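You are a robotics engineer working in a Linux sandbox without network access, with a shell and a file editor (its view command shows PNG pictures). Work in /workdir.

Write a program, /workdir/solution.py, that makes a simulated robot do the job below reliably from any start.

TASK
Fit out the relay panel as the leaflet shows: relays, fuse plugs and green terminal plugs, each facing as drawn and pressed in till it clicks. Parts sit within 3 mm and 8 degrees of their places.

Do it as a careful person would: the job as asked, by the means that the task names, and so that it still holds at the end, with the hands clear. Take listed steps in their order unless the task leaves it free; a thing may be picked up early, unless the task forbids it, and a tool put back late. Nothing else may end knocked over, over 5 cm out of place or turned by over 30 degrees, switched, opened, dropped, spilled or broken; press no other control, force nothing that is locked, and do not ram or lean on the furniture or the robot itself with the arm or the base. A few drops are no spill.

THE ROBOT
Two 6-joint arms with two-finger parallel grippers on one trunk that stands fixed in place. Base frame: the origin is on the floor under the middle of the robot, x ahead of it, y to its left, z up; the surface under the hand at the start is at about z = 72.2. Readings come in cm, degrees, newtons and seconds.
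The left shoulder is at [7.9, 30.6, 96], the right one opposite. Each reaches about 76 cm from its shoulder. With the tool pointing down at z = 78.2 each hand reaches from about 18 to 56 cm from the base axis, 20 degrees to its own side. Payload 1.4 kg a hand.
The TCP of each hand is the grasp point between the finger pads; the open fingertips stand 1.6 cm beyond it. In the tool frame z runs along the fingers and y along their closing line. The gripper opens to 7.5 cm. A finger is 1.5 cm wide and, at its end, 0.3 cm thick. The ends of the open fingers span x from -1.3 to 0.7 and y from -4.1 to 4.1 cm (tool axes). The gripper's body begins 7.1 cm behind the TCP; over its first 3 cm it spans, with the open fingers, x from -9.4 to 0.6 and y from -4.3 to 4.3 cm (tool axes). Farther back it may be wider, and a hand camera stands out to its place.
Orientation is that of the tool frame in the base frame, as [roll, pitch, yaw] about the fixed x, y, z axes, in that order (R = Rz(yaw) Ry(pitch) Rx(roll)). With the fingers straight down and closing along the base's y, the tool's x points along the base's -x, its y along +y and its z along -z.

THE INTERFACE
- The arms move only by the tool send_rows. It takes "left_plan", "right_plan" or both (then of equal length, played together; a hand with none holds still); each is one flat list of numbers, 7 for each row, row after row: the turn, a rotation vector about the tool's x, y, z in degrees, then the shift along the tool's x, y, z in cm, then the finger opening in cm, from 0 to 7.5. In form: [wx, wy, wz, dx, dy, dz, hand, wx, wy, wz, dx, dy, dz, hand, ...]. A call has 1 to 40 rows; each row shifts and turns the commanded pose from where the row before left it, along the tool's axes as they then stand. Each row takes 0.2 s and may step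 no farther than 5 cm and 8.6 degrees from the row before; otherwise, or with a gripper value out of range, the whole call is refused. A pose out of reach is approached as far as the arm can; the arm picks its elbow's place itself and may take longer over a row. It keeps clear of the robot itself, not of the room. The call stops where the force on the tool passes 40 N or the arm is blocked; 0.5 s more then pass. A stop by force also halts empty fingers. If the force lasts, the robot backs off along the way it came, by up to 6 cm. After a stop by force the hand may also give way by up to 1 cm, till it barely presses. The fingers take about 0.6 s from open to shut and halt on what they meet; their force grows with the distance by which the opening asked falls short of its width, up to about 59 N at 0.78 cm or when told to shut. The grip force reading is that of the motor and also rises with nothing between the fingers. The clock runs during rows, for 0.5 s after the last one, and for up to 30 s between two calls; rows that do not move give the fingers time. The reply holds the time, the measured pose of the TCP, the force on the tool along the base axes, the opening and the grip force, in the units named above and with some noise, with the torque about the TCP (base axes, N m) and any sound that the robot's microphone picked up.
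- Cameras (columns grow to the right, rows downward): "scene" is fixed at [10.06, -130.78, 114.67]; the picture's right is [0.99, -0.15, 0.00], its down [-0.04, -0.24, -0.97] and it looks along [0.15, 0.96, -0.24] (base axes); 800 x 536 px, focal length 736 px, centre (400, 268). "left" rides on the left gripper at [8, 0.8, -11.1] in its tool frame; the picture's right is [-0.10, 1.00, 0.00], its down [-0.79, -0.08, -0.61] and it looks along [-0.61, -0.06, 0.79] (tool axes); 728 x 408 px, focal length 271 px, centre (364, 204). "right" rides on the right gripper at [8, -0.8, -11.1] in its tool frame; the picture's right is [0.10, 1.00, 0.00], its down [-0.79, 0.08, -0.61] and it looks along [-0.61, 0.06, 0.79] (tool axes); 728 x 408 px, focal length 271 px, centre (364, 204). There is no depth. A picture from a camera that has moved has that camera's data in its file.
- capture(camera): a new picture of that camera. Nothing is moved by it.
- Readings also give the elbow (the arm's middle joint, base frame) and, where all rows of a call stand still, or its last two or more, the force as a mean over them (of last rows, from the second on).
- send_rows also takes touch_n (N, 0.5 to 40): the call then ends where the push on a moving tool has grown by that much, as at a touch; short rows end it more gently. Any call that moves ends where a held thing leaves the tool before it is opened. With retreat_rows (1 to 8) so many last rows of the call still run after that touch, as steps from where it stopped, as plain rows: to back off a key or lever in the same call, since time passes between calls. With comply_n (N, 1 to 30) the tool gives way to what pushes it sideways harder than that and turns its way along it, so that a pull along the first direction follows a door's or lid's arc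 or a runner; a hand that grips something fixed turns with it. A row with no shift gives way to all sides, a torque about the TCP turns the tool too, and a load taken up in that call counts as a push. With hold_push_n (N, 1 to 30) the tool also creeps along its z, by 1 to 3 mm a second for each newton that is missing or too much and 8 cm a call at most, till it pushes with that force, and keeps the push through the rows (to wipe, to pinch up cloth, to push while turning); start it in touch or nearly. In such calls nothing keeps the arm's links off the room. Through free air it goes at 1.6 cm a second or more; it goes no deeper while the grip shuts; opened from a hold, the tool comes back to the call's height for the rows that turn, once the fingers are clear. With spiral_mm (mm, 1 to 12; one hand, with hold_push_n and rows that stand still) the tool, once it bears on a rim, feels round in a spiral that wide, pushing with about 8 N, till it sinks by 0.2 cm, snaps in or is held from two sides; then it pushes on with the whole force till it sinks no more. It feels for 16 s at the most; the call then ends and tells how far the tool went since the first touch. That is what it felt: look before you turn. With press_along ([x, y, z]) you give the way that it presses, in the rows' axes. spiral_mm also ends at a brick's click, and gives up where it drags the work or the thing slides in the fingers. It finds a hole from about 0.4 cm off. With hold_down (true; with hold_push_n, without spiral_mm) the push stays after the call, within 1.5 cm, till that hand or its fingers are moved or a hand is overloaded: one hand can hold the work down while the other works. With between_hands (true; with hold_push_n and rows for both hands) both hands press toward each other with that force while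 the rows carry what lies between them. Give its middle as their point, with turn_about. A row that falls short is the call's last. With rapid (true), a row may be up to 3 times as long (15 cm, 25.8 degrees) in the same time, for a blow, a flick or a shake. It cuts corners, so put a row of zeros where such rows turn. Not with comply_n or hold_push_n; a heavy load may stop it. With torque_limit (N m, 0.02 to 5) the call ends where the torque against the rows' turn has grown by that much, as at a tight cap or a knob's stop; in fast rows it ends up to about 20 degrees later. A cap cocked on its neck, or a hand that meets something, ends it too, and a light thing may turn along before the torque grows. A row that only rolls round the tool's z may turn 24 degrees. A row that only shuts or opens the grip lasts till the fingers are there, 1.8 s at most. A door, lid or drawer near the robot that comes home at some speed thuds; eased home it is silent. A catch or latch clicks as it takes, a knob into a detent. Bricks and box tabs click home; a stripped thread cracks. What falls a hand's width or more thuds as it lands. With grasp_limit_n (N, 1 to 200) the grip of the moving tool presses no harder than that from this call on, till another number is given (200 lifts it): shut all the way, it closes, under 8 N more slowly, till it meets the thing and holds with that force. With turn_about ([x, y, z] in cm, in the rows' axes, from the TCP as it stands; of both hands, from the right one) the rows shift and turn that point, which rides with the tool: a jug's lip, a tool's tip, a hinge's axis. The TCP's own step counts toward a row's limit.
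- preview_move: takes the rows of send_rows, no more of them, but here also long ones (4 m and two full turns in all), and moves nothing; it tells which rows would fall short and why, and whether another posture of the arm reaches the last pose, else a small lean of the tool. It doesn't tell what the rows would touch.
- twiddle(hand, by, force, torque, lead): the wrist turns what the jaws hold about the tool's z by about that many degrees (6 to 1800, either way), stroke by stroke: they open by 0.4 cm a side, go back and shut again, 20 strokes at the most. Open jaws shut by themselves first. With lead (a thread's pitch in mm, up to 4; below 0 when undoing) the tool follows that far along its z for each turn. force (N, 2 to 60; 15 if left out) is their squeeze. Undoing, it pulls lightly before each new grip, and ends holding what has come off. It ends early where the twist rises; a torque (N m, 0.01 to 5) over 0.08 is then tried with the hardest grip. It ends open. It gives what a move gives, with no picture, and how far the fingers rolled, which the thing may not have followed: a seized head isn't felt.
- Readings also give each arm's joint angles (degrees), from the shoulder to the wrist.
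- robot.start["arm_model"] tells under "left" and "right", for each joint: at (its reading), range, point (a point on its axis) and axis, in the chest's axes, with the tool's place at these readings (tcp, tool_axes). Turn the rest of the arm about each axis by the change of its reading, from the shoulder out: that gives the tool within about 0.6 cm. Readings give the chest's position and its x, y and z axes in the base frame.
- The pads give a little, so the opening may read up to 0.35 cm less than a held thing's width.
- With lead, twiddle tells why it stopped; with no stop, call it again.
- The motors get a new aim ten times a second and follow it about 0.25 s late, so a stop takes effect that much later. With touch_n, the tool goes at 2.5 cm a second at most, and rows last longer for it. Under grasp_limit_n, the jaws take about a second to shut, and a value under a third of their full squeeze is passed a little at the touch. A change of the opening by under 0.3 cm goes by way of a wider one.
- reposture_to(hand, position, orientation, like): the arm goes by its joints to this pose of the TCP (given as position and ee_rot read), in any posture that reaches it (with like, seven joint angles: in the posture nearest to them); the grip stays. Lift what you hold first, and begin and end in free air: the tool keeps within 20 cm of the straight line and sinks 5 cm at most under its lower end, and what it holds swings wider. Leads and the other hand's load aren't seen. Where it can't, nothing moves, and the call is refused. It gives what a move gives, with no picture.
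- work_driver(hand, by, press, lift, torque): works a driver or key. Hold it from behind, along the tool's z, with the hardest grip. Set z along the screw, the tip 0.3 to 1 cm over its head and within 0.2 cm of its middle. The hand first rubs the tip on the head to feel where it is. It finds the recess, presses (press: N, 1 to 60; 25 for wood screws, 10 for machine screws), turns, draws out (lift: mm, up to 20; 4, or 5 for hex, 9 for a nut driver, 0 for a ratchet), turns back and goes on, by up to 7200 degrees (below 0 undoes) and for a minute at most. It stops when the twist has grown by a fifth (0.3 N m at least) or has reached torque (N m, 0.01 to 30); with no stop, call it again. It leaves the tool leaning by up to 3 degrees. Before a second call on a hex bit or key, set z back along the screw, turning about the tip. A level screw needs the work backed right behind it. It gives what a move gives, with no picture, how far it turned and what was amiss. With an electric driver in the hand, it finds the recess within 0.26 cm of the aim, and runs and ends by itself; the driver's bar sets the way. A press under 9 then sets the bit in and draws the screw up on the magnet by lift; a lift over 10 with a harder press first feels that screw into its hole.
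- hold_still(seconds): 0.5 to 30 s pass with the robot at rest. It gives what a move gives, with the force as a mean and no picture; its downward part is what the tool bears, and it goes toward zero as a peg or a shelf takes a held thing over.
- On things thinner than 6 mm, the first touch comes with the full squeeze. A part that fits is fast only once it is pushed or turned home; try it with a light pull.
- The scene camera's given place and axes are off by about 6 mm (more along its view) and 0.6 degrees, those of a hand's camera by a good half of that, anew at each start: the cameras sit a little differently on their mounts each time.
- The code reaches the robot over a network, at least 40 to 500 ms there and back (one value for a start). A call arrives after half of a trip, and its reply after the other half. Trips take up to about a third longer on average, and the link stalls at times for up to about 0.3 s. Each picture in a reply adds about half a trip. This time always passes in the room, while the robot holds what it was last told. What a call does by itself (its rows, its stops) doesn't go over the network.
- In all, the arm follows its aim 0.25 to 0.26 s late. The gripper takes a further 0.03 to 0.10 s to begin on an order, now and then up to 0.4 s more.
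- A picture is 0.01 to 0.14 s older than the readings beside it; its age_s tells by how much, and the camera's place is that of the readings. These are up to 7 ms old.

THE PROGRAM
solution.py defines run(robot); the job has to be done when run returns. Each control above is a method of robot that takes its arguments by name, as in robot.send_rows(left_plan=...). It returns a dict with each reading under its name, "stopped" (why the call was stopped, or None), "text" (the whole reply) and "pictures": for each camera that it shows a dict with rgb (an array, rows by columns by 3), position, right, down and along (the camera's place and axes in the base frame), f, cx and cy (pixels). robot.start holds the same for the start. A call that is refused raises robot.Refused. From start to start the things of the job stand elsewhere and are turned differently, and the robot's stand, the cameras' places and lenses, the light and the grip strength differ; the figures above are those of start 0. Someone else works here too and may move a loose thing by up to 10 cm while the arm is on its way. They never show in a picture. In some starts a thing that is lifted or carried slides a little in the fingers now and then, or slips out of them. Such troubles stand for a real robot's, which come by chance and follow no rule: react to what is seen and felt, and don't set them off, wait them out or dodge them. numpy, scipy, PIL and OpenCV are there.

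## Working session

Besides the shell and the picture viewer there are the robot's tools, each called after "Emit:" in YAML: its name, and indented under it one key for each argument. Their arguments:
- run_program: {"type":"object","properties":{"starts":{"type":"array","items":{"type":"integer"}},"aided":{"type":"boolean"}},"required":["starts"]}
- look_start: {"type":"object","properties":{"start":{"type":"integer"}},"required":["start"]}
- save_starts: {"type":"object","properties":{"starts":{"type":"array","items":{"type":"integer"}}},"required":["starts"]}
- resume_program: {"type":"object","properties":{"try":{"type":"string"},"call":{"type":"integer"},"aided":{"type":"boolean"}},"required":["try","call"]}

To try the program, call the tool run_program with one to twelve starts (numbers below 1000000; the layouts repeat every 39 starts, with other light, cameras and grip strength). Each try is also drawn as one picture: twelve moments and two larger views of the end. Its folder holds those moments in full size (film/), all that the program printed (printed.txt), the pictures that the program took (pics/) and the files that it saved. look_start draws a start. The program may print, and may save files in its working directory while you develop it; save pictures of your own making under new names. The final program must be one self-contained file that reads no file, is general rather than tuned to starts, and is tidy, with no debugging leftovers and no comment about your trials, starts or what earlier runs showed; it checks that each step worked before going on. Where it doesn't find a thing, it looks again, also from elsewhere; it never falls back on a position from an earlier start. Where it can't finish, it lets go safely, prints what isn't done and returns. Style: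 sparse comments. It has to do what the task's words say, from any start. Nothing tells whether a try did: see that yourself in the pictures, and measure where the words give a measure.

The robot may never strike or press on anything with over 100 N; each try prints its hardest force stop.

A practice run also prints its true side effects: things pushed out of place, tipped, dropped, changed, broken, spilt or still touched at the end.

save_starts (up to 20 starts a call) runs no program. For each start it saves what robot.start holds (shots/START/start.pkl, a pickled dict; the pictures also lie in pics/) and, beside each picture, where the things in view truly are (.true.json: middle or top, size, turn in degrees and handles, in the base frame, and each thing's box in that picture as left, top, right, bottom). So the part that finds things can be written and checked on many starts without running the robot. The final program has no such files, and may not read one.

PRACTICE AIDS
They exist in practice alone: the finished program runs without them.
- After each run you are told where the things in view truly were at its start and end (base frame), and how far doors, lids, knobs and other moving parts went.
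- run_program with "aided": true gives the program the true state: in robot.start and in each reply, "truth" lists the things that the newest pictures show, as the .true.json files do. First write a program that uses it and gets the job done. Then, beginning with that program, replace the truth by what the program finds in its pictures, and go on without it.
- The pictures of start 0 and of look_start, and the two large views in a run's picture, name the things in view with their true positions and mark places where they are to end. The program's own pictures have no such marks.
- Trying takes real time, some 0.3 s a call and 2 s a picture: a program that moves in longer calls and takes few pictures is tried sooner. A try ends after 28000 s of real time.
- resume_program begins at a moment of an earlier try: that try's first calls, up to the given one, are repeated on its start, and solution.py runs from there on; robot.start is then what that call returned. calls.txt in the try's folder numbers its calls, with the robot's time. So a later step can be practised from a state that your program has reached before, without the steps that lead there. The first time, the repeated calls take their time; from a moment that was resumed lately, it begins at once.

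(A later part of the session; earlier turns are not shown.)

```bash
cd /workdir && cat src/c_vision.py src/d_parts.py
```

```text
# ---------------------------------------------------------------- pictures

# Middle hue, half its spread, and least saturation.
HUES = {"mat": (171, 25, 0.22), "orange": (27, 12, 0.45), "blue": (219, 20, 0.35), "purple": (272, 26, 0.28),
        "red": (2, 12, 0.48), "yellow": (58, 18, 0.33), "green": (118, 26, 0.24), "pink": (345, 28, 0.12)}
# The rim of a finger as its own camera sees it: x, distance outward of the pad, z.
FINGER_RIM = np.array([
    [-5.197, 0.259, -3.605], [-3.992, 0.165, -2.346], [-1.884, 0.027, 0.036], [-0.52, 0.019, 1.561],
    [0.518, 0.024, 1.58], [0.602, 0.233, 1.583], [0.647, 0.293, 1.284], [0.622, 0.503, 0.184],
    [0.655, 0.737, -1.234], [0.654, 1.232, -2.41], [0.648, 2.109, -4.473], [0.73, 2.247, -5.075]])


def nominal_mount(side):
    R = turn(Z, 5.595 * side) @ turn(Y, -37.74) @ turn(Z, 90)
    return pose(R, (8.04, 0.785 * side, -11.13))


def finger_rims(width):
    return [(FINGER_RIM + Y * width / 2) * (1, sign, 1) for sign in (1, -1)]


def ramp(x):
    return np.clip(x + 0.5, 0, 1)


def sample(image, uv, outside=0):
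    u, v = np.moveaxis(np.floor(uv).astype(int), -1, 0)
    inside = (u >= 0) & (v >= 0) & (u < image.shape[1]) & (v < image.shape[0])
    return np.where(inside, image[v * inside, u * inside], outside)


class Picture:
    def __init__(self, data, camera, mount, width):
        self.f, self.centre = data["f"], np.array([data["cx"], data["cy"]])
        self.camera, self.width = camera, width
        self.raw = np.asarray(data["rgb"], np.uint8)
        grey = self.raw[345:400, 280:450].mean((0, 1)) + 3
        self.balance = (grey.mean() / grey).astype(np.float32)
        self.cache = {}
        self.mask_hand(mount)

    def mask_hand(self, mount, fingers=True):
        self.clear = np.ones(self.raw.shape[:2], np.uint8)
        for rim in finger_rims(self.width) if fingers else ():
            finger = np.vstack([rim, rim[-1] * (1, 1, 1.2), rim[0] - (1.6, 0, 1.8)])
            cv2.fillPoly(self.clear, [self.project(finger, mount).astype(np.int32)], 0)
        self.clear = cv2.erode(self.clear, np.ones((7, 7)))
        rack = grid((-7.4, 0.8), (-self.width / 2 - 2.5, self.width / 2 + 2.5), (-5.4,))
        self.hide(np.vstack([rack, grid((-7.4, -1.5), (-5.6, 5.6), (-7, -13))]), mount)

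    def copy(self):
        twin = copy(self)
        twin.clear = self.clear.copy()
        return twin

    @property
    def feature(self):
        if "feature" not in self.cache:
            self.cache["feature"] = self.raw * self.balance @ TO_FEATURE
        return self.cache["feature"]

    def share(self, colour):
        """How far each pixel has this colour, from 0 to 1."""
        if "hsv" not in self.cache:
            smooth = cv2.GaussianBlur(self.raw * self.balance, (0, 0), 0.6)
            self.cache["hsv"] = cv2.split(cv2.cvtColor(smooth, cv2.COLOR_RGB2HSV))
        if colour not in self.cache:
            hue, saturation, value = self.cache["hsv"]
            if colour == "dark":
                share = ramp((85 - value) / 40) * ramp((0.4 - saturation) / 0.2)
            elif colour == "light":
                share = ramp((value - 85) / 40) * ramp((0.25 - saturation) / 0.1)
            elif colour == "busy":
                light = cv2.GaussianBlur(self.feature[..., 0], (0, 0), 0.7)
                share = ramp(cv2.morphologyEx(light, cv2.MORPH_GRADIENT, np.ones((3, 3))) / (4 + 0.04 * light) - 1.2)
            else:
                middle, spread, least = HUES[colour]
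                off = np.abs((hue - middle + 180) % 360 - 180)
                share = ramp((spread - off) / 10) * ramp((saturation - least) / 0.12) * ramp((saturation * value - 10) / 8)
            self.cache[colour] = share
        return self.cache[colour]

    def pixels(self, local):
        return local[..., :2] / np.maximum(local[..., 2:], 0.1) * self.f + self.centre

    def project(self, points, camera=None):
        return self.pixels(apply(inv(self.camera if camera is None else camera), points))

    def rays(self, uv, camera=None):
        camera = self.camera if camera is None else camera
        return (uv - self.centre) / self.f @ camera[:3, :2].T + camera[:3, 2]

    def on_level(self, uv, z):
        rays = self.rays(uv)
        return self.camera[:3, 3] + rays * (z - self.camera[2, 3]) / np.minimum(rays[..., 2:], -1e-3)

    def hide(self, points, camera=None):
        local = apply(inv(self.camera if camera is None else camera), points)
        if local[:, 2].min() > 1:
            hull = cv2.convexHull(self.pixels(local).astype(np.int32))
            cv2.fillConvexPoly(self.clear, hull, 0)
            cv2.polylines(self.clear, [hull], True, 0, 5)

    def sees(self, points):
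        return sample(self.clear, self.project(points)) > 0

    def slopes(self, local, normals):
        """Pixels that points move along their normals for each cm in the camera's axes."""
        return np.c_[normals, -(normals * local[:, :2]).sum(1) / local[:, 2]] * self.f / local[:, 2:]


def normals_of(tangents):
    return unit(np.c_[tangents[:, 1], -tangents[:, 0]])


def find_edges(image, uv, normals, radius, contrast=None):
    """How far along each normal the best edge lies, and how strong it is."""
    steps = np.arange(-radius - 1.5, radius + 1.6, 0.5)
    line = (uv[:, None] + normals[:, None] * steps[:, None] - 0.5).astype(np.float32)
    aside = normals_of(normals).astype(np.float32)[:, None]
    values = sum(cv2.remap(image, line + aside * k, None, cv2.INTER_CUBIC, borderMode=cv2.BORDER_REPLICATE)
                 for k in (-1, 0, 1)).reshape(len(uv), len(steps), -1) / 3
    rise = values[:, 4:] + values[:, 3:-1] - values[:, 1:-3] - values[:, :-4]
    rise = length(rise) if contrast is None else (rise * contrast[:, None]).sum(-1)
    middle = rise[:, 1:-1]
    peaks = middle * ((middle >= rise[:, :-2]) & (middle >= rise[:, 2:]))
    best, rows = (peaks * np.exp(-0.5 * (steps[3:-3] / radius) ** 2)).argmax(1), np.arange(len(uv))
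    a, b, c = rise[rows, best], rise[rows, best + 1], rise[rows, best + 2]
    offset = steps[best + 3] + 0.25 * (a - c) / np.minimum(a - 2 * b + c, -1e-6)
    return offset.clip(-radius, radius), np.clip((peaks[rows, best] - 8) / 40, 0, 1)


def camera_terms(picture, local, normals, offset, weight):
    """Normal equations for the camera twist that brings points onto the edges found."""
    slopes = picture.slopes(local, normals)
    J = -np.c_[np.cross(local, slopes), slopes]
    return J.T @ (J * weight[:, None]), J.T @ (weight * offset)


def fit_mount(pictures, side):
    """Where the camera sits on the tool, from the outline of the fingers."""
    nominal = mount = nominal_mount(side)
    prior = stiffness(0.2, np.array([0.2, 0.2, 0.4]))
    values = [picture.raw.max(2).astype(np.float32) for picture in pictures]
    knots = np.arange(len(FINGER_RIM))
    places = np.arange(0.1, knots[-1], 0.2)
    for radius in (12, 8, 5, 3, 2, 2):
        H, g = prior.copy(), -prior @ twist_between(nominal, mount)
        for picture, value in zip(pictures, values):
            for sign, rim in zip((1, -1), finger_rims(picture.width)):
                local, further = [apply(inv(mount), np.array([np.interp(places + d, knots, c) for c in rim.T]).T)
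                                  for d in (0, 0.01)]
                uv = picture.pixels(local)
                normals = sign * normals_of(picture.pixels(further) - uv)
                offset, weight = find_edges(value, uv, normals, radius, np.ones((len(uv), 1)))
                terms = camera_terms(picture, local, normals, offset, weight / (1 + (3 * offset / radius) ** 2))
                H, g = H + terms[0] / len(pictures), g + terms[1] / len(pictures)
        mount = nudged(mount, np.linalg.solve(H, g))
    return mount


def visible_edges(shape, picture, camera, masked=True):
    """Edge points of a shape that a camera (given in the shape's frame) sees, and what lies beside them."""
    points, directions, eye = shape.points, shape.directions, camera[:3, 3]
    uv = picture.project(points, camera)
    keep = (np.abs(uv - picture.centre) < picture.centre - 4).all(1) & ((points - eye) @ camera[:3, 2] > 2)
    if masked:
        keep &= sample(picture.clear, uv) > 0
    keep[keep] = shape.cast(eye, points[keep] - eye)[1] > 0.999
    uv = uv[keep]
    normals = normals_of(picture.project(points[keep] + 0.01 * directions[keep], camera) - uv)
    beside = uv + normals * np.array([-1.8, -0.15, 0.15, 1.8])[:, None, None]
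    boxes, _, faces = shape.cast(eye, picture.rays(beside.reshape(-1, 2), camera))
    return shape.as_seen(keep, eye), normals, shape.materials[boxes].reshape(4, -1), faces.reshape(4, -1)


def track_panel(picture, camera, expected, prior, radii):
    """Fits the camera (in the panel's frame) to the panel's edges: pose, information, edges, share that fit."""
    for radius in radii:
        points, normals, beside, _ = visible_edges(PANEL, picture, camera)
        keep = (beside[0] == beside[1]) & (beside[1] != beside[2]) & (beside[2] == beside[3])
        if keep.sum() < 40:
            return camera, np.zeros((6, 6)), 0, 0.0
        local, normals = apply(inv(camera), points[keep]), normals[keep]
        contrast = unit(LOOKS[beside[2, keep]] - LOOKS[beside[1, keep]])
        offset, strength = find_edges(picture.feature, picture.pixels(local), normals, radius, contrast)
        H, g = camera_terms(picture, local, normals, offset, strength / (1 + (3 * offset / radius) ** 2))
        camera = nudged(camera, np.linalg.solve(H + prior, g - prior @ twist_between(expected, camera)))
    return camera, H, len(offset), np.mean((strength > 0.1) & (np.abs(offset) < 0.7))


def likeness(picture, swatches, placings):
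    """How well the colours of a thing, given as (colour, points, weight), agree at each placing."""
    total = 0
    for colour, points, weight in swatches:
        uv = picture.pixels(apply(inv(picture.camera) @ placings, points))
        total += weight * ((2 * sample(picture.share(colour), uv) - 1) * sample(picture.clear, uv)).mean(-1)
    return total


def flat_pose(x_y_yaw, z=TABLE):
    x, y, yaw = np.moveaxis(np.asarray(x_y_yaw, float), -1, 0)
    return pose(turn(Z, yaw), np.stack([x, y, np.full_like(x, z)], -1))


def climb(score, placing, spread, rounds=7):
    random = np.random.default_rng(0)
    for k in range(rounds):
        twists = random.normal(size=(300, 6)) * spread * 0.75 ** k
        values = score(nudged(placing, twists))
        placing = nudged(placing, twists[np.argsort(-values)[:8]].mean(0))
    return placing, values.max()


SOCKET_X = np.arange(-9, 9.1, 4.5)
PANEL_SWATCHES = [
    ("dark", grid(np.add.outer(SOCKET_X, (-0.7, 0.7)).ravel(), (2.8, 4, 5.2), (4,)), 2),
    ("green", grid(np.arange(-1.5, 10, 1.8), (-6, -4.2, -3), (2.5,)), 2),
    ("light", grid((-11.7, -9.2, -7.3, -5.4), (-7.6, -5, -2), (1.6,)), 1),
    ("mat", np.vstack([grid((-14, 14), (-6, 0, 6), (0,)), grid((-10, -5, 0, 5, 10), (-10, 11), (0,))]), 1)]


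def search_panel(picture):
    """Looks for the panel all over the table; gives what track_panel gives."""
    placings = flat_pose(grid(np.arange(22, 76, 2), np.arange(-28, 29, 2), np.arange(0, 360, 12)))
    values = likeness(picture, PANEL_SWATCHES, placings)
    results = []
    for _ in range(2):
        start = placings[values.argmax()]
        values[(length(placings[:, :3, 3] - start[:3, 3]) < 4) & (placings[:, :3, 0] @ start[:3, 0] > 0.9)] = -99
        placing, _ = climb(lambda T: likeness(picture, PANEL_SWATCHES, T), start, (0.01, 0.01, 0.08, 1, 1, 0.8))
        camera = inv(placing) @ picture.camera
        results.append(track_panel(picture, camera, camera, stiffness(2, 1.5), (12, 12, 9, 9, 6, 6, 4, 4, 3, 3, 2, 2)))
    return max(results, key=lambda result: result[3])
# ---------------------------------------------------------------- seeing the parts

# Turns that leave a part upright, on its front, on either side, on its back and on its head.
RESTS = np.array([np.eye(3), turn(X, 90), turn(Y, 90), turn(Y, -90), turn(X, -90), turn(X, 180)])


class Guess:
    def __init__(self, kind, T, cost=0.0):
        self.kind, self.T, self.cost = kind, T, cost

    @property
    def centre(self):
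        return apply(self.T, self.kind.centre)

    def same_as(self, other):
        return self.kind is other.kind and length(self.centre - other.centre) < 1.2 and min(
            angle_between(self.T @ flip, other.T) for flip in symmetries(self.kind)) < 25


def symmetries(kind):
    return pose(turn(Z, [0, 180] if kind is FUSE else [0]))


def resting(kind, R, place):
    """Poses with these turns that stand on the table, the body's middle over a place."""
    origin = np.asarray(place, float) - R @ kind.centre
    origin[..., 2] = TABLE - (R[..., 2, :] @ kind.corners.reshape(-1, 3).T).min(-1)
    return pose(R, origin)


def spot_parts(picture, colour):
    """Rough places of blobs that could be a part of this colour."""
    relay = KINDS[colour][0] is RELAY
    mask = ((picture.share(colour) > 0.5) & (picture.clear > 0)).astype(np.uint8)
    mask = cv2.morphologyEx(cv2.morphologyEx(mask, cv2.MORPH_OPEN, np.ones((3, 3))), cv2.MORPH_CLOSE, np.ones((3, 3)))
    count, labels, stats, middles = cv2.connectedComponentsWithStats(mask)
    places = []
    for k in range(1, count):
        left, top, width, height, area = stats[k]
        place = picture.on_level(middles[k] + 0.5, TABLE + (2.6 if relay else 0.8))
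        local = apply(inv(picture.camera), place)
        size = area * local[2] ** 3 / length(local) / picture.f ** 2
        if area < 25 or length(local) > 60 or not (2.5 if relay else 1.5) < size < 32:
            continue
        window = np.s_[max(top - 6, 0):top + height + 6, max(left - 6, 0):left + width + 6]
        blob = (labels[window] == k).astype(np.uint8)
        ring = cv2.dilate(blob, np.ones((11, 11))) > cv2.dilate(blob, np.ones((5, 5)))
        if (picture.share("mat")[window] + picture.share("pink")[window])[ring].mean() > 0.3:
            places.append(place)
    return places


def window_round(picture, place, reach):
    local = apply(inv(picture.camera), place)
    half = int(reach * picture.f * length(local) / max(local[2], 5) ** 2)
    left, top = (picture.pixels(local) - half).astype(int)
    return np.stack(np.meshgrid(left + np.arange(2 * half), top + np.arange(2 * half)), -1) + 0.5


def match_outlines(picture, colour, guesses, place, reach=1.5, facing=False):
    """Slides each guess, level or facing the camera, to where its outline covers the colour best; the best come first."""
    window = window_round(picture, place, 3 + reach)
    share = sample(np.where(picture.clear, picture.share(colour), 0.4), window, 0.4)
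    share = np.maximum(share, 0.5 * sample(picture.share("light"), window) * (guesses[0].kind is RELAY))
    scale = min(1.0, 100 / len(window))
    votes = cv2.resize((2 * share - 1).astype(np.float32), None, fx=scale, fy=scale, interpolation=cv2.INTER_AREA)
    found = []
    for guess in guesses:
        kind = guess.kind
        corners = picture.project(apply(guess.T, kind.corners[kind.materials[:-1] == BODY])) * scale
        low = corners.min((0, 1))
        size = np.minimum(corners.max((0, 1)) - low + 2, len(votes)).astype(int)
        stencil = np.zeros(size[::-1] * 3, np.uint8)
        for outline in corners:
            cv2.fillConvexPoly(stencil, cv2.convexHull(((outline - low) * 3).astype(np.int32)), 1)
        stencil = cv2.resize(stencil.astype(np.float32), tuple(map(int, size)), interpolation=cv2.INTER_AREA)
        _, best, _, corner = cv2.minMaxLoc(cv2.matchTemplate(votes, stencil, cv2.TM_CCORR))
        middle = picture.project(guess.centre) + (corner - low) / scale + window[0, 0] - 0.5
        eye = picture.camera[:3, 3]
        across = picture.camera[:3, 2] if facing else Z
        centre = eye + picture.rays(middle) * ((guess.centre - eye) @ across) / (picture.rays(middle) @ across)
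        found.append((-best, Guess(kind, shifted(guess.T, centre - guess.centre), guess.cost)))
    return [guess for _, guess in sorted(found, key=lambda entry: entry[0])]


def part_edges(kind, T, picture, colour, radius):
    """Edge points (part's frame), their normals, how far off they were found and how surely."""
    camera = inv(T) @ picture.camera
    points, normals, beside, faces = visible_edges(kind, picture, camera)
    body = beside == BODY
    outline = (body[0] == body[1]) & (body[1] != body[2]) & (body[2] == body[3])
    outline &= np.isin(beside[1:3], (BODY, MAT, WHITE, BLACK)).all(0)
    crease = body.all(0) & (faces[0] == faces[1]) & (faces[1] != faces[2]) & (faces[2] == faces[3])
    blade = np.isin(beside, (METAL, MAT)).all(0) & (beside[0] != beside[3]) & (beside[1] != beside[2])
    keep = outline | ((crease | (blade & (kind is FUSE))) & (radius <= 2.5))
    if not keep.any():
        return points[keep], normals[keep], np.zeros(0), np.zeros(0)
    points, normals = points[keep], normals[keep]
    uv = picture.project(points, camera)
    if radius > 2.5:
        inward = np.where(body[2, keep], 60.0, -60.0)[:, None]
        offset, strength = find_edges(picture.share(colour), uv, normals, radius, inward)
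    else:
        offset, strength = find_edges(picture.feature, uv, normals, radius)
    return points, normals, offset, strength / (1 + (2.5 * offset / radius) ** 2)


def refine_part(guess, pictures, colour, prior, radii=(5, 3, 2.5, 2, 1.5)):
    """Fits a part to its edges. The prior holds the body's middle, in the axes that the cameras are given in."""
    kind, T = guess.kind, guess.T
    slips = np.zeros((len(pictures), 2))
    for radius in radii:
        centre = apply(T, kind.centre)
        H = np.diag(np.r_[np.zeros(6), np.full(slips.size - 2, 0.1), 1e4, 1e4])
        H[:6, :6] = prior
        g = -H @ np.r_[rotvec(T[:3, :3] @ guess.T[:3, :3].T), centre - guess.centre, slips.ravel()]
        for k, picture in enumerate(pictures):
            seen = slipped(T, picture, slips[k])
            points, normals, offset, weight = part_edges(kind, seen, picture, colour, radius)
            slopes = picture.slopes(apply(inv(picture.camera) @ seen, points), normals) @ picture.camera[:3, :3].T
            J = np.zeros((len(points), len(g)))
            J[:, :3], J[:, 3:6] = np.cross(apply(T, points) - centre, slopes), slopes
            J[:, 6 + 2 * k:8 + 2 * k] = normals
            H, g = H + J.T @ (J * weight[:, None]), g + J.T @ (weight * offset)
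        step = np.linalg.solve(H, g)
        R = rot(step[:3]) @ T[:3, :3]
        T, slips = pose(R, centre + step[3:6] - R @ kind.centre), slips + step[6:].reshape(-1, 2)
    return T, [slipped(T, picture, slip) for picture, slip in zip(pictures, slips)]


def slipped(T, picture, pixels):
    depth = apply(inv(picture.camera), T[:3, 3])[2]
    return shifted(T, picture.camera[:3, :2] @ pixels * depth / picture.f)


def misfit(kind, T, picture, colour, place):
    """The area in cm² around a place where the picture disagrees with a part at this pose."""
    uv = window_round(picture, place, 3.8)
    clear = sample(picture.clear, uv) > 0
    own, light, ground = [sample(picture.share(name), uv) for name in (colour, "light", "mat")]
    if colour == "red":
        light = np.maximum(light, sample(picture.share("pink"), uv))
    elif colour != "purple":
        ground = ground + sample(picture.share("pink"), uv)
    camera = inv(T) @ picture.camera
    corners = picture.project(grid(*kind.bounds.T), camera)
    near = ((uv > corners.min(0)) & (uv < corners.max(0))).all(-1)
    material, face = np.zeros((2,) + near.shape, np.uint8)
    boxes, _, face[near] = kind.cast(camera[:3, 3], picture.rays(uv[near], camera))
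    material[near] = kind.materials[boxes]
    plain = cv2.morphologyEx(material * (face + 16), cv2.MORPH_GRADIENT, np.ones((5, 5))) == 0
    busy = sample(picture.share("busy"), uv)
    costs = {MAT: own, BODY: (1 - own) * (1 - 0.7 * light) + busy * plain, WHITE: 2 * own + ground - light,
             PRINT: ground + 0.3 - 0.6 * busy, BLACK: 0.7 * own + 0.3 * ground, METAL: 1.2 * (own + ground) - 0.4,
             SCREW: 0.9 - 1.4 * busy, HOLE: 0.9 - 1.4 * busy}
    cost = np.select([material == m for m in costs], list(costs.values()))
    return cost[clear].sum() * (apply(inv(picture.camera), place)[2] / picture.f) ** 2


def distinct(guesses, most):
    kept = []
    for guess in guesses:
        if len(kept) < most and not any(guess.same_as(other) for other in kept):
            kept.append(guess)
    return kept


ON_TABLE = stiffness([0.5, 0.5, 30], np.array([2, 2, 0.12]))
IN_HAND = stiffness([0.7, 12, 0.7], np.array([0.4, 0.05, 0.4]))
FIRM = stiffness(0.3, np.array([0.05, 0.03, 0.05]))
ADRIFT = stiffness(25, 1.5)
# How unlikely each way of resting is.
RARITY = {RELAY: (0, 1, 1, 1, 1, 2), FUSE: (1, 0.5, 0, None, None, 0.5),
          **dict.fromkeys(PLUGS.values(), (0.3, 0, 0.25, 0.25, 0.15, 0.3))}


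def rank_guesses(guesses, pictures, colour, place, prior, radii=(5, 3, 2.5, 2, 1.5)):
    """Fits each guess and adds its misfit to its cost; the best come first."""
    ranked = []
    for guess in guesses:
        T, seen = refine_part(guess, pictures, colour, prior, radii)
        misses = [misfit(guess.kind, S, picture, colour, place) for S, picture in zip(seen, pictures)]
        ranked.append(Guess(guess.kind, T, guess.cost + sum(misses)))
    return distinct(sorted(ranked, key=lambda guess: guess.cost), len(ranked))


def identify(picture, colour, kinds, place, on_strip):
    """Ranks the ways in which a part of this colour may be resting near a place."""
    guesses = []
    for kind in kinds:
        for rest, rarity in enumerate(RARITY[kind]):
            if rarity is not None:
                poses = resting(kind, turn(Z, np.arange(0, 360, 15)) @ RESTS[rest], place)
                options = [Guess(kind, T, rarity) for T in shifted(poses, Z * on_strip * (1.4 if rest else 0.65))]
                guesses += distinct(match_outlines(picture, colour, options, place), 3 if colour == "green" else 4)
    return rank_guesses(guesses, [picture], colour, place, ON_TABLE)


def snugness(kind, T, picture, colour):
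    """How closely a part's edges lie on edges of the picture, from 0 to 1."""
    weight = part_edges(kind, T, picture, colour, 2)[3]
    return np.minimum(1.5 * weight, 1).sum() / (len(weight) + 5)


def support(guess, picture, colour):
    """The share of a part's outline that lies on an edge of its colour."""
    _, _, offset, weight = part_edges(guess.kind, guess.T, picture, colour, 4)
    return np.mean((weight > 0.1) & (np.abs(offset) < 1.8)) if len(offset) > 8 else 0.0
```

```bash
cd /workdir && cat src/e_calib.py src/f_arm.py src/g_space.py
```

```text
# ---------------------------------------------------------------- what the readings really mean

class ArmModel:
    """Turns motor readings into the true tool pose and back."""

    # Per joint: offset, sag under load, slack taken up by load, slack taken up by motion; then shoulder and flange.
    SPREAD = np.r_[np.radians([2.5] * 6 + [0.01, 0.2, 0.3, 0.5, 0.5, 0.01] + [0.01, 0.01, 0.01, 0.15, 0.15, 0.01]
                              + [0.25, 0.05, 0.05, 0.1, 0.2, 0.2]), [0.5] * 3, np.radians([0.3] * 3), [0.08] * 3]

    def __init__(self, shoulder):
        self.shoulder = np.asarray(shoulder, float)
        self.errors = np.zeros(len(self.SPREAD))

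    @staticmethod
    def causes(q, slack):
        load = gravity_torque(q)
        return np.stack([np.ones_like(q), load, np.tanh(load / 0.1), slack * np.ones_like(q)], -2)

    def joint_error(self, q, slack):
        return (self.causes(q, slack) * self.errors[:24].reshape(4, 6)).sum(-2)

    def tool(self, q, slack=0):
        T = nudged(forward(q + self.joint_error(q, slack)), self.errors[27:])
        return shifted(T, self.shoulder + self.errors[24:27])

    def link_angles(self, T):
        return inverse(shifted(T, -self.shoulder - self.errors[24:27]) @ inv(nudged(np.eye(4), self.errors[27:])))

    def rough_joints(self, T):
        return self.link_angles(T) - self.joint_error(np.radians([0, 45, -10, 50, 0, 0]), 0)

    def joints(self, T, slack=0):
        return self.link_angles(T) - self.joint_error(np.nan_to_num(self.rough_joints(T)), slack)

    def sensitivity(self, q, slack, mount):
        """Twist of the camera for each error, and the covariance of what no error explains."""
        links = q + self.joint_error(q, slack)
        camera = nudged(forward(links), self.errors[27:]) @ mount
        J = jacobian(links, camera)
        by_joint = (J[..., None, :] * self.causes(q, slack)[..., None, :, :]).reshape(q.shape[:-1] + (6, 24))
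        rest = np.zeros(q.shape[:-1] + (6, 9))
        rest[..., 3:, :3] = np.swapaxes(camera[..., :3, :3], -1, -2)
        rest[..., :3, 3:6] = rest[..., 3:, 6:] = mount[:3, :3].T
        rest[..., 3:, 3:6] = (np.cross(np.eye(3), mount[:3, 3]) @ mount[:3, :3]).T
        wobble = J * np.radians([0.1, 0.06, 0.06, 0.12, 0.15, 0.15])
        noise = wobble @ np.swapaxes(wobble, -1, -2) + np.linalg.inv(stiffness(0.1, 0.04))
        return np.concatenate([by_joint, rest], -1), noise


class Calibration:
    """The errors of both arms and the place of the panel, from all views of the panel."""

    def __init__(self, models):
        self.models, self.views = models, [[] for _ in models]
        self.place = None
        self.prior = np.diag(np.r_[np.tile(ArmModel.SPREAD, 2), 100, 100, 1000] ** -2)
        self.covariance = np.linalg.inv(self.prior)

    @property
    def panel(self):
        return flat_pose(self.place)

    def linearise(self, model, q, slack, mount):
        camera = model.tool(q, slack) @ mount
        by_arm, noise = model.sensitivity(q, slack, mount)
        size, R = by_arm.shape[-1], camera[..., :3, :3]
        J = np.zeros(q.shape[:-1] + (6, len(self.prior)))
        J[..., self.models.index(model) * size:][..., :size] = by_arm
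        J[..., 3:, -3], J[..., 3:, -2] = -R[..., 0, :], -R[..., 1, :]
        swing = np.cross(Z, camera[..., :3, 3] - self.panel[:3, 3])
        J[..., -1] = -np.radians(np.concatenate([R[..., 2, :], (swing[..., None, :] @ R)[..., 0, :]], -1))
        return inv(self.panel) @ camera, J, noise

    def expect(self, model, q, slack, mount):
        """The camera in the panel's frame, and the covariance of that guess."""
        camera, J, noise = self.linearise(model, q, slack, mount)
        return camera, J @ self.covariance @ J.T + noise

    def add(self, model, q, slack, mount, camera, information):
        if self.place is None:
            self.place = self.place_from(model.tool(q, slack) @ mount @ inv(camera))
        spread = np.linalg.inv(information + stiffness(20, 20))
        self.views[self.models.index(model)].append([q, slack, mount, camera, spread])
        for _ in range(5 if min(map(len, self.views)) < 6 else 2):
            self.improve()

    @staticmethod
    def place_from(T):
        return np.r_[T[:2, 3], np.degrees(np.arctan2(T[1, 0], T[0, 0]))]

    def move_panel(self, T):
        before, self.place = self.panel, self.place_from(T)
        for view in sum(self.views, []):
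            view[3] = inv(self.panel) @ before @ view[3]
            view[4] = view[4] + np.linalg.inv(stiffness(0.4, 0.3))

    def improve(self):
        H = self.prior.copy()
        g = -H @ np.r_[self.models[0].errors, self.models[1].errors, 0, 0, 0]
        for model, views in zip(self.models, self.views):
            if not views:
                continue
            q, slack, mounts, seen, spread = map(np.array, zip(*views))
            camera, J, noise = self.linearise(model, q, slack, mounts[-1])
            miss, W = twist_between(camera, seen), np.linalg.inv(noise + spread)
            if len(views) > 3:
                W = W / np.sqrt(1 + np.einsum("ni,nij,nj->n", miss, W, miss) / 12)[:, None, None]
            weighted = (W @ J).reshape(-1, len(g))
            H += J.reshape(-1, len(g)).T @ weighted
            g += miss.ravel() @ weighted
        self.covariance = np.linalg.inv(H)
        step = self.covariance @ g
        for model, part in zip(self.models, step[:-3].reshape(2, -1)):
            model.errors += part
        self.place += step[-3:]
# ---------------------------------------------------------------- driving an arm

class Trouble(Exception):
    """A step did not work; the caller looks again and tries anew."""


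SPRINGS = np.array([80, 80, 80, 10, 10, 10])  # N m per radian that a joint is off its command
RUN_UP = np.radians([0.7, 1, 1.3, 1.5, 1.3, 1.3])


def friction(q):
    """How far each joint trails its command."""
    load = np.abs(gravity_torque(q))
    return np.radians([0.22, 0.2, 0.2, 0.6, 0.63, 0.6] + load * [0, 0.12, 0.1, 0.15, 0.15, 0])


def beyond_scatter(miss):
    """The share of a miss that is likely to come again."""
    return miss * (0.45 + 0.55 * min(length(miss) / 0.8, 1))


class Arm:
    def __init__(self, robot, name):
        self.robot, self.name, self.side = robot, name, SIDES[name]
        self.model = ArmModel(np.round(robot.start["chest position"], 1) + (6, 30 * self.side, 0))
        self.mount = nominal_mount(self.side)
        self.q, self.slack = np.zeros(6), np.zeros(6)
        self.read(robot.start)
        self.aim, self.grip = self.q.copy(), min(self.opening, 7.5)
        self.rest = pose(turn(Z, 15 * self.side) @ DOWN, (27, 41 * self.side, TABLE + 25))
        self.held, self.heard, self.pair = None, "", [self]

    @property
    def clicked(self):
        return "snap" in self.heard or "click" in self.heard

    @property
    def tool(self):
        return self.model.tool(self.q, self.slack)

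    def read(self, reply):
        R = Rotation.from_euler("xyz", reply[self.name + "_ee_rot"], degrees=True).as_matrix()
        q = inverse(pose(R, np.array(reply[self.name + "_position"]) - self.model.shoulder))
        a = reply[self.name + "_joint angles"]
        coarse = np.radians([-self.side * a[0], a[1], a[3] - 90, a[4], self.side * (a[5] - 90), -self.side * a[6]])
        if not np.abs(q - coarse).max() < 0.03:
            q = coarse
        self.slack = np.clip(self.slack + np.degrees(q - self.q) / 0.25, -1, 1)
        self.q, self.opening = q, reply[self.name + "_width"]
        self.force = np.array(reply.get(self.name + "_mean force", reply[self.name + "_force"]))

    def rows(self, aims):
        """Plan rows that lead the command through these joint angles."""
        rows = []
        for a, b in zip([self.aim, *aims], aims):
            for count in range(1, 200):
                T = forward(np.linspace(a, b, count + 1))
                steps = twist_between(T[:-1], T[1:])
                if length(steps[:, 3:]).max() < 4.5 and length(steps[:, :3]).max() < 0.145:
                    break
            rows += [[*np.degrees(step[:3]), *step[3:], self.grip] for step in steps]
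        return np.array(rows)

    def take(self, reply):
        self.heard += str(reply.get("heard", ""))
        for arm in self.pair:
            arm.read(reply)

    def send(self, aims, still=0):
        """Plays the command through these joint angles."""
        if not np.isfinite(aims).all():
            raise Trouble("out of reach")
        rows = self.rows([*aims, *[aims[-1]] * still])
        self.aim = np.array(aims[-1])
        for k in range(0, len(rows), 40):
            reply = self.robot.send_rows(**{self.name + "_plan": rows[k:k + 40].ravel().tolist()})
            self.take(reply)
            problem = reply["stopped"] or "out of reach" in reply["text"] and "out of reach"
            if problem:
                say('STOP', {k: v for k, v in reply.items() if not k.startswith(('left_', 'right_', 'chest', 'text', 'pic'))})
                self.repose(self.q)
            for arm in self.pair:
                if arm.held and arm.opening < 0.45:
                    arm.held, problem = None, "the part slipped out"
            if problem:
                raise Trouble(problem)

    def follow(self, path, still=1):
        """Leads the joints through these angles, commanding as far ahead as their friction needs."""
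        aims, last, lag = [], self.q, self.aim - self.q
        for q in path:
            moving = np.abs(q - last) > 1e-4
            lag = np.where(moving, np.sign(q - last) * friction(q), lag)
            aims.append(np.clip(q + lag, LOWER - 0.02, UPPER + 0.02))
            last = q
        self.send(aims, still)

    def line(self, T, step=1.0):
        """Joint angles along the straight way to a tool pose."""
        start = self.tool
        twist = twist_between(start, T)
        count = int(max(length(twist[3:]) / step, length(twist[:3]) / 0.08)) + 1
        poses = nudged(start, np.linspace(0, twist, count + 1))
        path = self.model.joints(poses, self.slack)
        if leeway(path[1:]).min() < -1:
            raise Trouble("out of reach")
        slack = np.clip(self.slack + np.degrees(path - path[0]) / 0.12, -1, 1)
        return self.model.joints(poses, slack)[1:]

    def lean(self, force, point):
        """How far the joints must be commanded ahead for a point on the tool to push with this force."""
        links = self.q + self.model.joint_error(self.q, self.slack)
        T = forward(links) @ pose(p=point)
        return force @ T[:3, :3] @ jacobian(links, T)[3:] / (100 * SPRINGS)

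    def set_grip(self, width, rows=2):
        self.grip = float(np.clip(width, 0, 7.5))
        self.send([self.aim] * rows)

    def repose(self, q):
        """An absolute move, after which the command is known exactly."""
        T = shifted(forward(q), self.model.shoulder)
        angles = Rotation.from_matrix(T[:3, :3]).as_euler("xyz", degrees=True)
        try:
            self.take(self.robot.reposture_to(hand=self.name, position=T[:3, 3].tolist(), orientation=angles.tolist()))
            self.aim = q if np.abs(q - self.q).max() < 0.1 else self.q
        except self.robot.Refused:
            self.aim = self.q

    def go(self, T, step=1.0):
        self.follow(self.line(T, step))

    def approach(self, T, point, back, onward=()):
        """Draws a point on the tool back and comes at a pose, every joint moving enough not to stick."""
        q = self.model.joints(T)
        straight = self.model.joints(shifted(T, back)) - q
        if min(leeway(q), leeway(q + straight)) < 0:
            raise Trouble("out of reach")
        offsets = straight + np.random.default_rng(0).normal(size=(6000, 6)) * RUN_UP
        offsets = np.sign(offsets) * np.maximum(np.abs(offsets), RUN_UP)
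        twists = (offsets - straight) @ jacobian(q, forward(q) @ pose(p=point)).T
        offset = offsets[length(twists * (5, 5, 5, 1, 2, 0.5)).argmin()]
        q, lag = self.model.joints(T, -np.sign(offset)), np.sign(offset) * friction(q)
        aims = [q + offset + lag] + [q - lag + step for step in (offset, offset / 2, 0, *onward)]
        self.send(np.clip(aims, LOWER - 0.02, UPPER + 0.02), 1)

    def settle(self, T, point, back, tolerance, trim=np.zeros(3)):
        """Approaches a pose till a point on the tool is within tolerance (tool axes); gives the aim's correction."""
        for k in range(6):
            miss = apply(self.tool, point) - apply(T, point)
            if length(miss @ T[:3, :3] / tolerance) < 1 + 0.15 * k:
                break
            trim = trim - beyond_scatter(miss)
            self.approach(shifted(T, trim), point, back)
        return trim
# ---------------------------------------------------------------- keeping clear

class Obstacles:
    """Boxes, each given as (pose, [low corner, high corner])."""

    def __init__(self, items):
        self.poses = np.array([T @ pose(p=np.mean(bounds, 0)) for T, bounds in items])
        self.halves = np.array([np.ptp(bounds, axis=0) / 2 for _, bounds in items])

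    def distances(self, points, which=slice(None)):
        excess = np.abs(apply(inv(self.poses[which]), points)) - self.halves[which, None]
        return length(np.maximum(excess, 0)) + np.minimum(excess.max(-1), 0)

    def gap(self, balls, enough=4.0):
        middle = balls[:, :3].mean(0)
        reach = (length(balls[:, :3] - middle) + balls[:, 3]).max() + enough
        near = self.distances(middle[None])[:, 0] < reach
        return (self.distances(balls[:, :3], near) - balls[:, 3]).min(initial=enough)


def balls_at(points, radius):
    return np.c_[points, np.broadcast_to(radius, len(points))]


def moved(T, balls):
    return np.c_[apply(T, balls[:, :3]), balls[:, 3]]


def finger_points():
    points = []
    for z in (1.6, 1.1, 0.6, 0, -0.7, -1.5, -2.4, -3.4, -4.4):
        back, thickness = -0.55 - 0.92 * (1.6 - z), np.interp(-z, (-1.6, 1.3, 5.1), (0.25, 0.75, 2.3))
        points.append(grid(np.linspace(back, 0.65, int((0.65 - back) / (0.75 - 0.12 * z)) + 2), (0, thickness), (z,)))
    points = np.vstack(points)
    return balls_at(points, 0.05 * (1.6 - points[:, 2]))


FINGER = finger_points()
WRIST = np.vstack([
    balls_at(grid((-7, -4.4, -1.8), (-3.6, -1.2, 1.2, 3.6), (-8.5,)), 2), balls_at(grid((-4.4,), (0,), (-12, -15)), 3.8),
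    balls_at(np.linspace((0, 0, -14), (7, 0, -13), 5), 1.2)])
LINK_BALLS = [(4, (0, 0, 3.5)), (4, (0, 0, 0)), (3, (3, 0, 2)), (3, (0, 0, 0)), (2, (18, 0, 6)), (2, (12, 0, 6)),
              (2, (6, 0, 5)), (2, (0, 0, 0))]


def hand_balls(arm, width):
    finger = FINGER + (0, width / 2, 0, 0)
    rack = balls_at(grid(np.linspace(-8.6, -0.1, 6), np.linspace(-1, 1, 6) * (width / 2 + 1.6), (-6.1,)), 1.2)
    camera = balls_at(apply(arm.mount, [(0, 0, -1.0)]), 2.1)
    return np.vstack([finger, finger * (1, -1, 1, 1), rack, WRIST, camera])


def link_balls(arm, T):
    F = link_frames(np.nan_to_num(arm.model.link_angles(T)))
    return balls_at([apply(F[k], point) + arm.model.shoulder for k, point in LINK_BALLS], 4.3)


def gap_between(a, b):
    return (length(a[:, None, :3] - b[:, :3]) - a[:, None, 3] - b[:, 3]).min()


def clearance(arm, T, width, obstacles, held=None):
    hand = moved(T, hand_balls(arm, width))
    groups = [hand[:2 * len(FINGER)], hand[2 * len(FINGER):], link_balls(arm, T)]
    if held is not None:
        groups.append(moved(T @ held.T, balls_at(grid(*np.linspace(*held.kind.bounds, 3).T), 0)))
    return min(map(obstacles.gap, groups))


def arm_boxes(arm):
    boxes = [(arm.tool, [(-9.6, -6.2, -11), (1, 6.2, 4 if arm.held else 1.6)]), (arm.tool, [(-8, -3.5, -18), (10.5, 3.5, -9.5)])]
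    return boxes + [(pose(p=ball[:3]), [(-3.8,) * 3, (3.8,) * 3]) for ball in link_balls(arm, arm.tool)]


def find_way(arm, goal, obstacles, margin):
    """Joint angles to pass on the way to a tool pose, or None."""
    ends = [arm.tool, goal]
    needs = [min(clearance(arm, T, arm.grip, obstacles, arm.held), margin) - 0.15 for T in ends]
    first, last = arm.q, arm.model.joints(goal)

    def free(a, b):
        poses = arm.model.tool(np.linspace(a, b, int((np.abs(b - a) * (55, 55, 45, 30, 25, 14)).max() / 1.6) + 2))
        for T in poses[np.argsort(np.arange(len(poses)) % 5, kind="stable")]:
            need = min(margin, *[n + 0.25 * max(length(T[:3, 3] - E[:3, 3]) - 2, 0) for n, E in zip(needs, ends)])
            if clearance(arm, T, arm.grip, obstacles, arm.held) < need:
                return False
        return True

    def raised(T, height):
        for share in (0, 0.3, 0.7, -0.3):
            q = arm.model.joints(shifted(T, height * (Z + share * unit((arm.model.shoulder - T[:3, 3]) * (1, 1, 0)))))
            if leeway(q) > 1:
                return [q]
        return []

    if leeway(last) < 0:
        return None
    random = np.random.default_rng(0)
    for attempt in range(50):
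        height = (0, 2.5, 5, 9, 14)[attempt % 5]
        stops = [first, *raised(ends[0], height), *raised(ends[1], height), last] if height else [first, last]
        if attempt >= 5:
            detour = (first + last) / 2 + random.normal((0, -0.3, 0.1, 0, 0, 0), 0.1 + 0.008 * attempt)
            stops.insert(len(stops) // 2, detour.clip(LOWER + 0.1, UPPER - 0.1))
        if all(free(a, b) for a, b in zip(stops, stops[1:])):
            return stops[1:]
    return None
```

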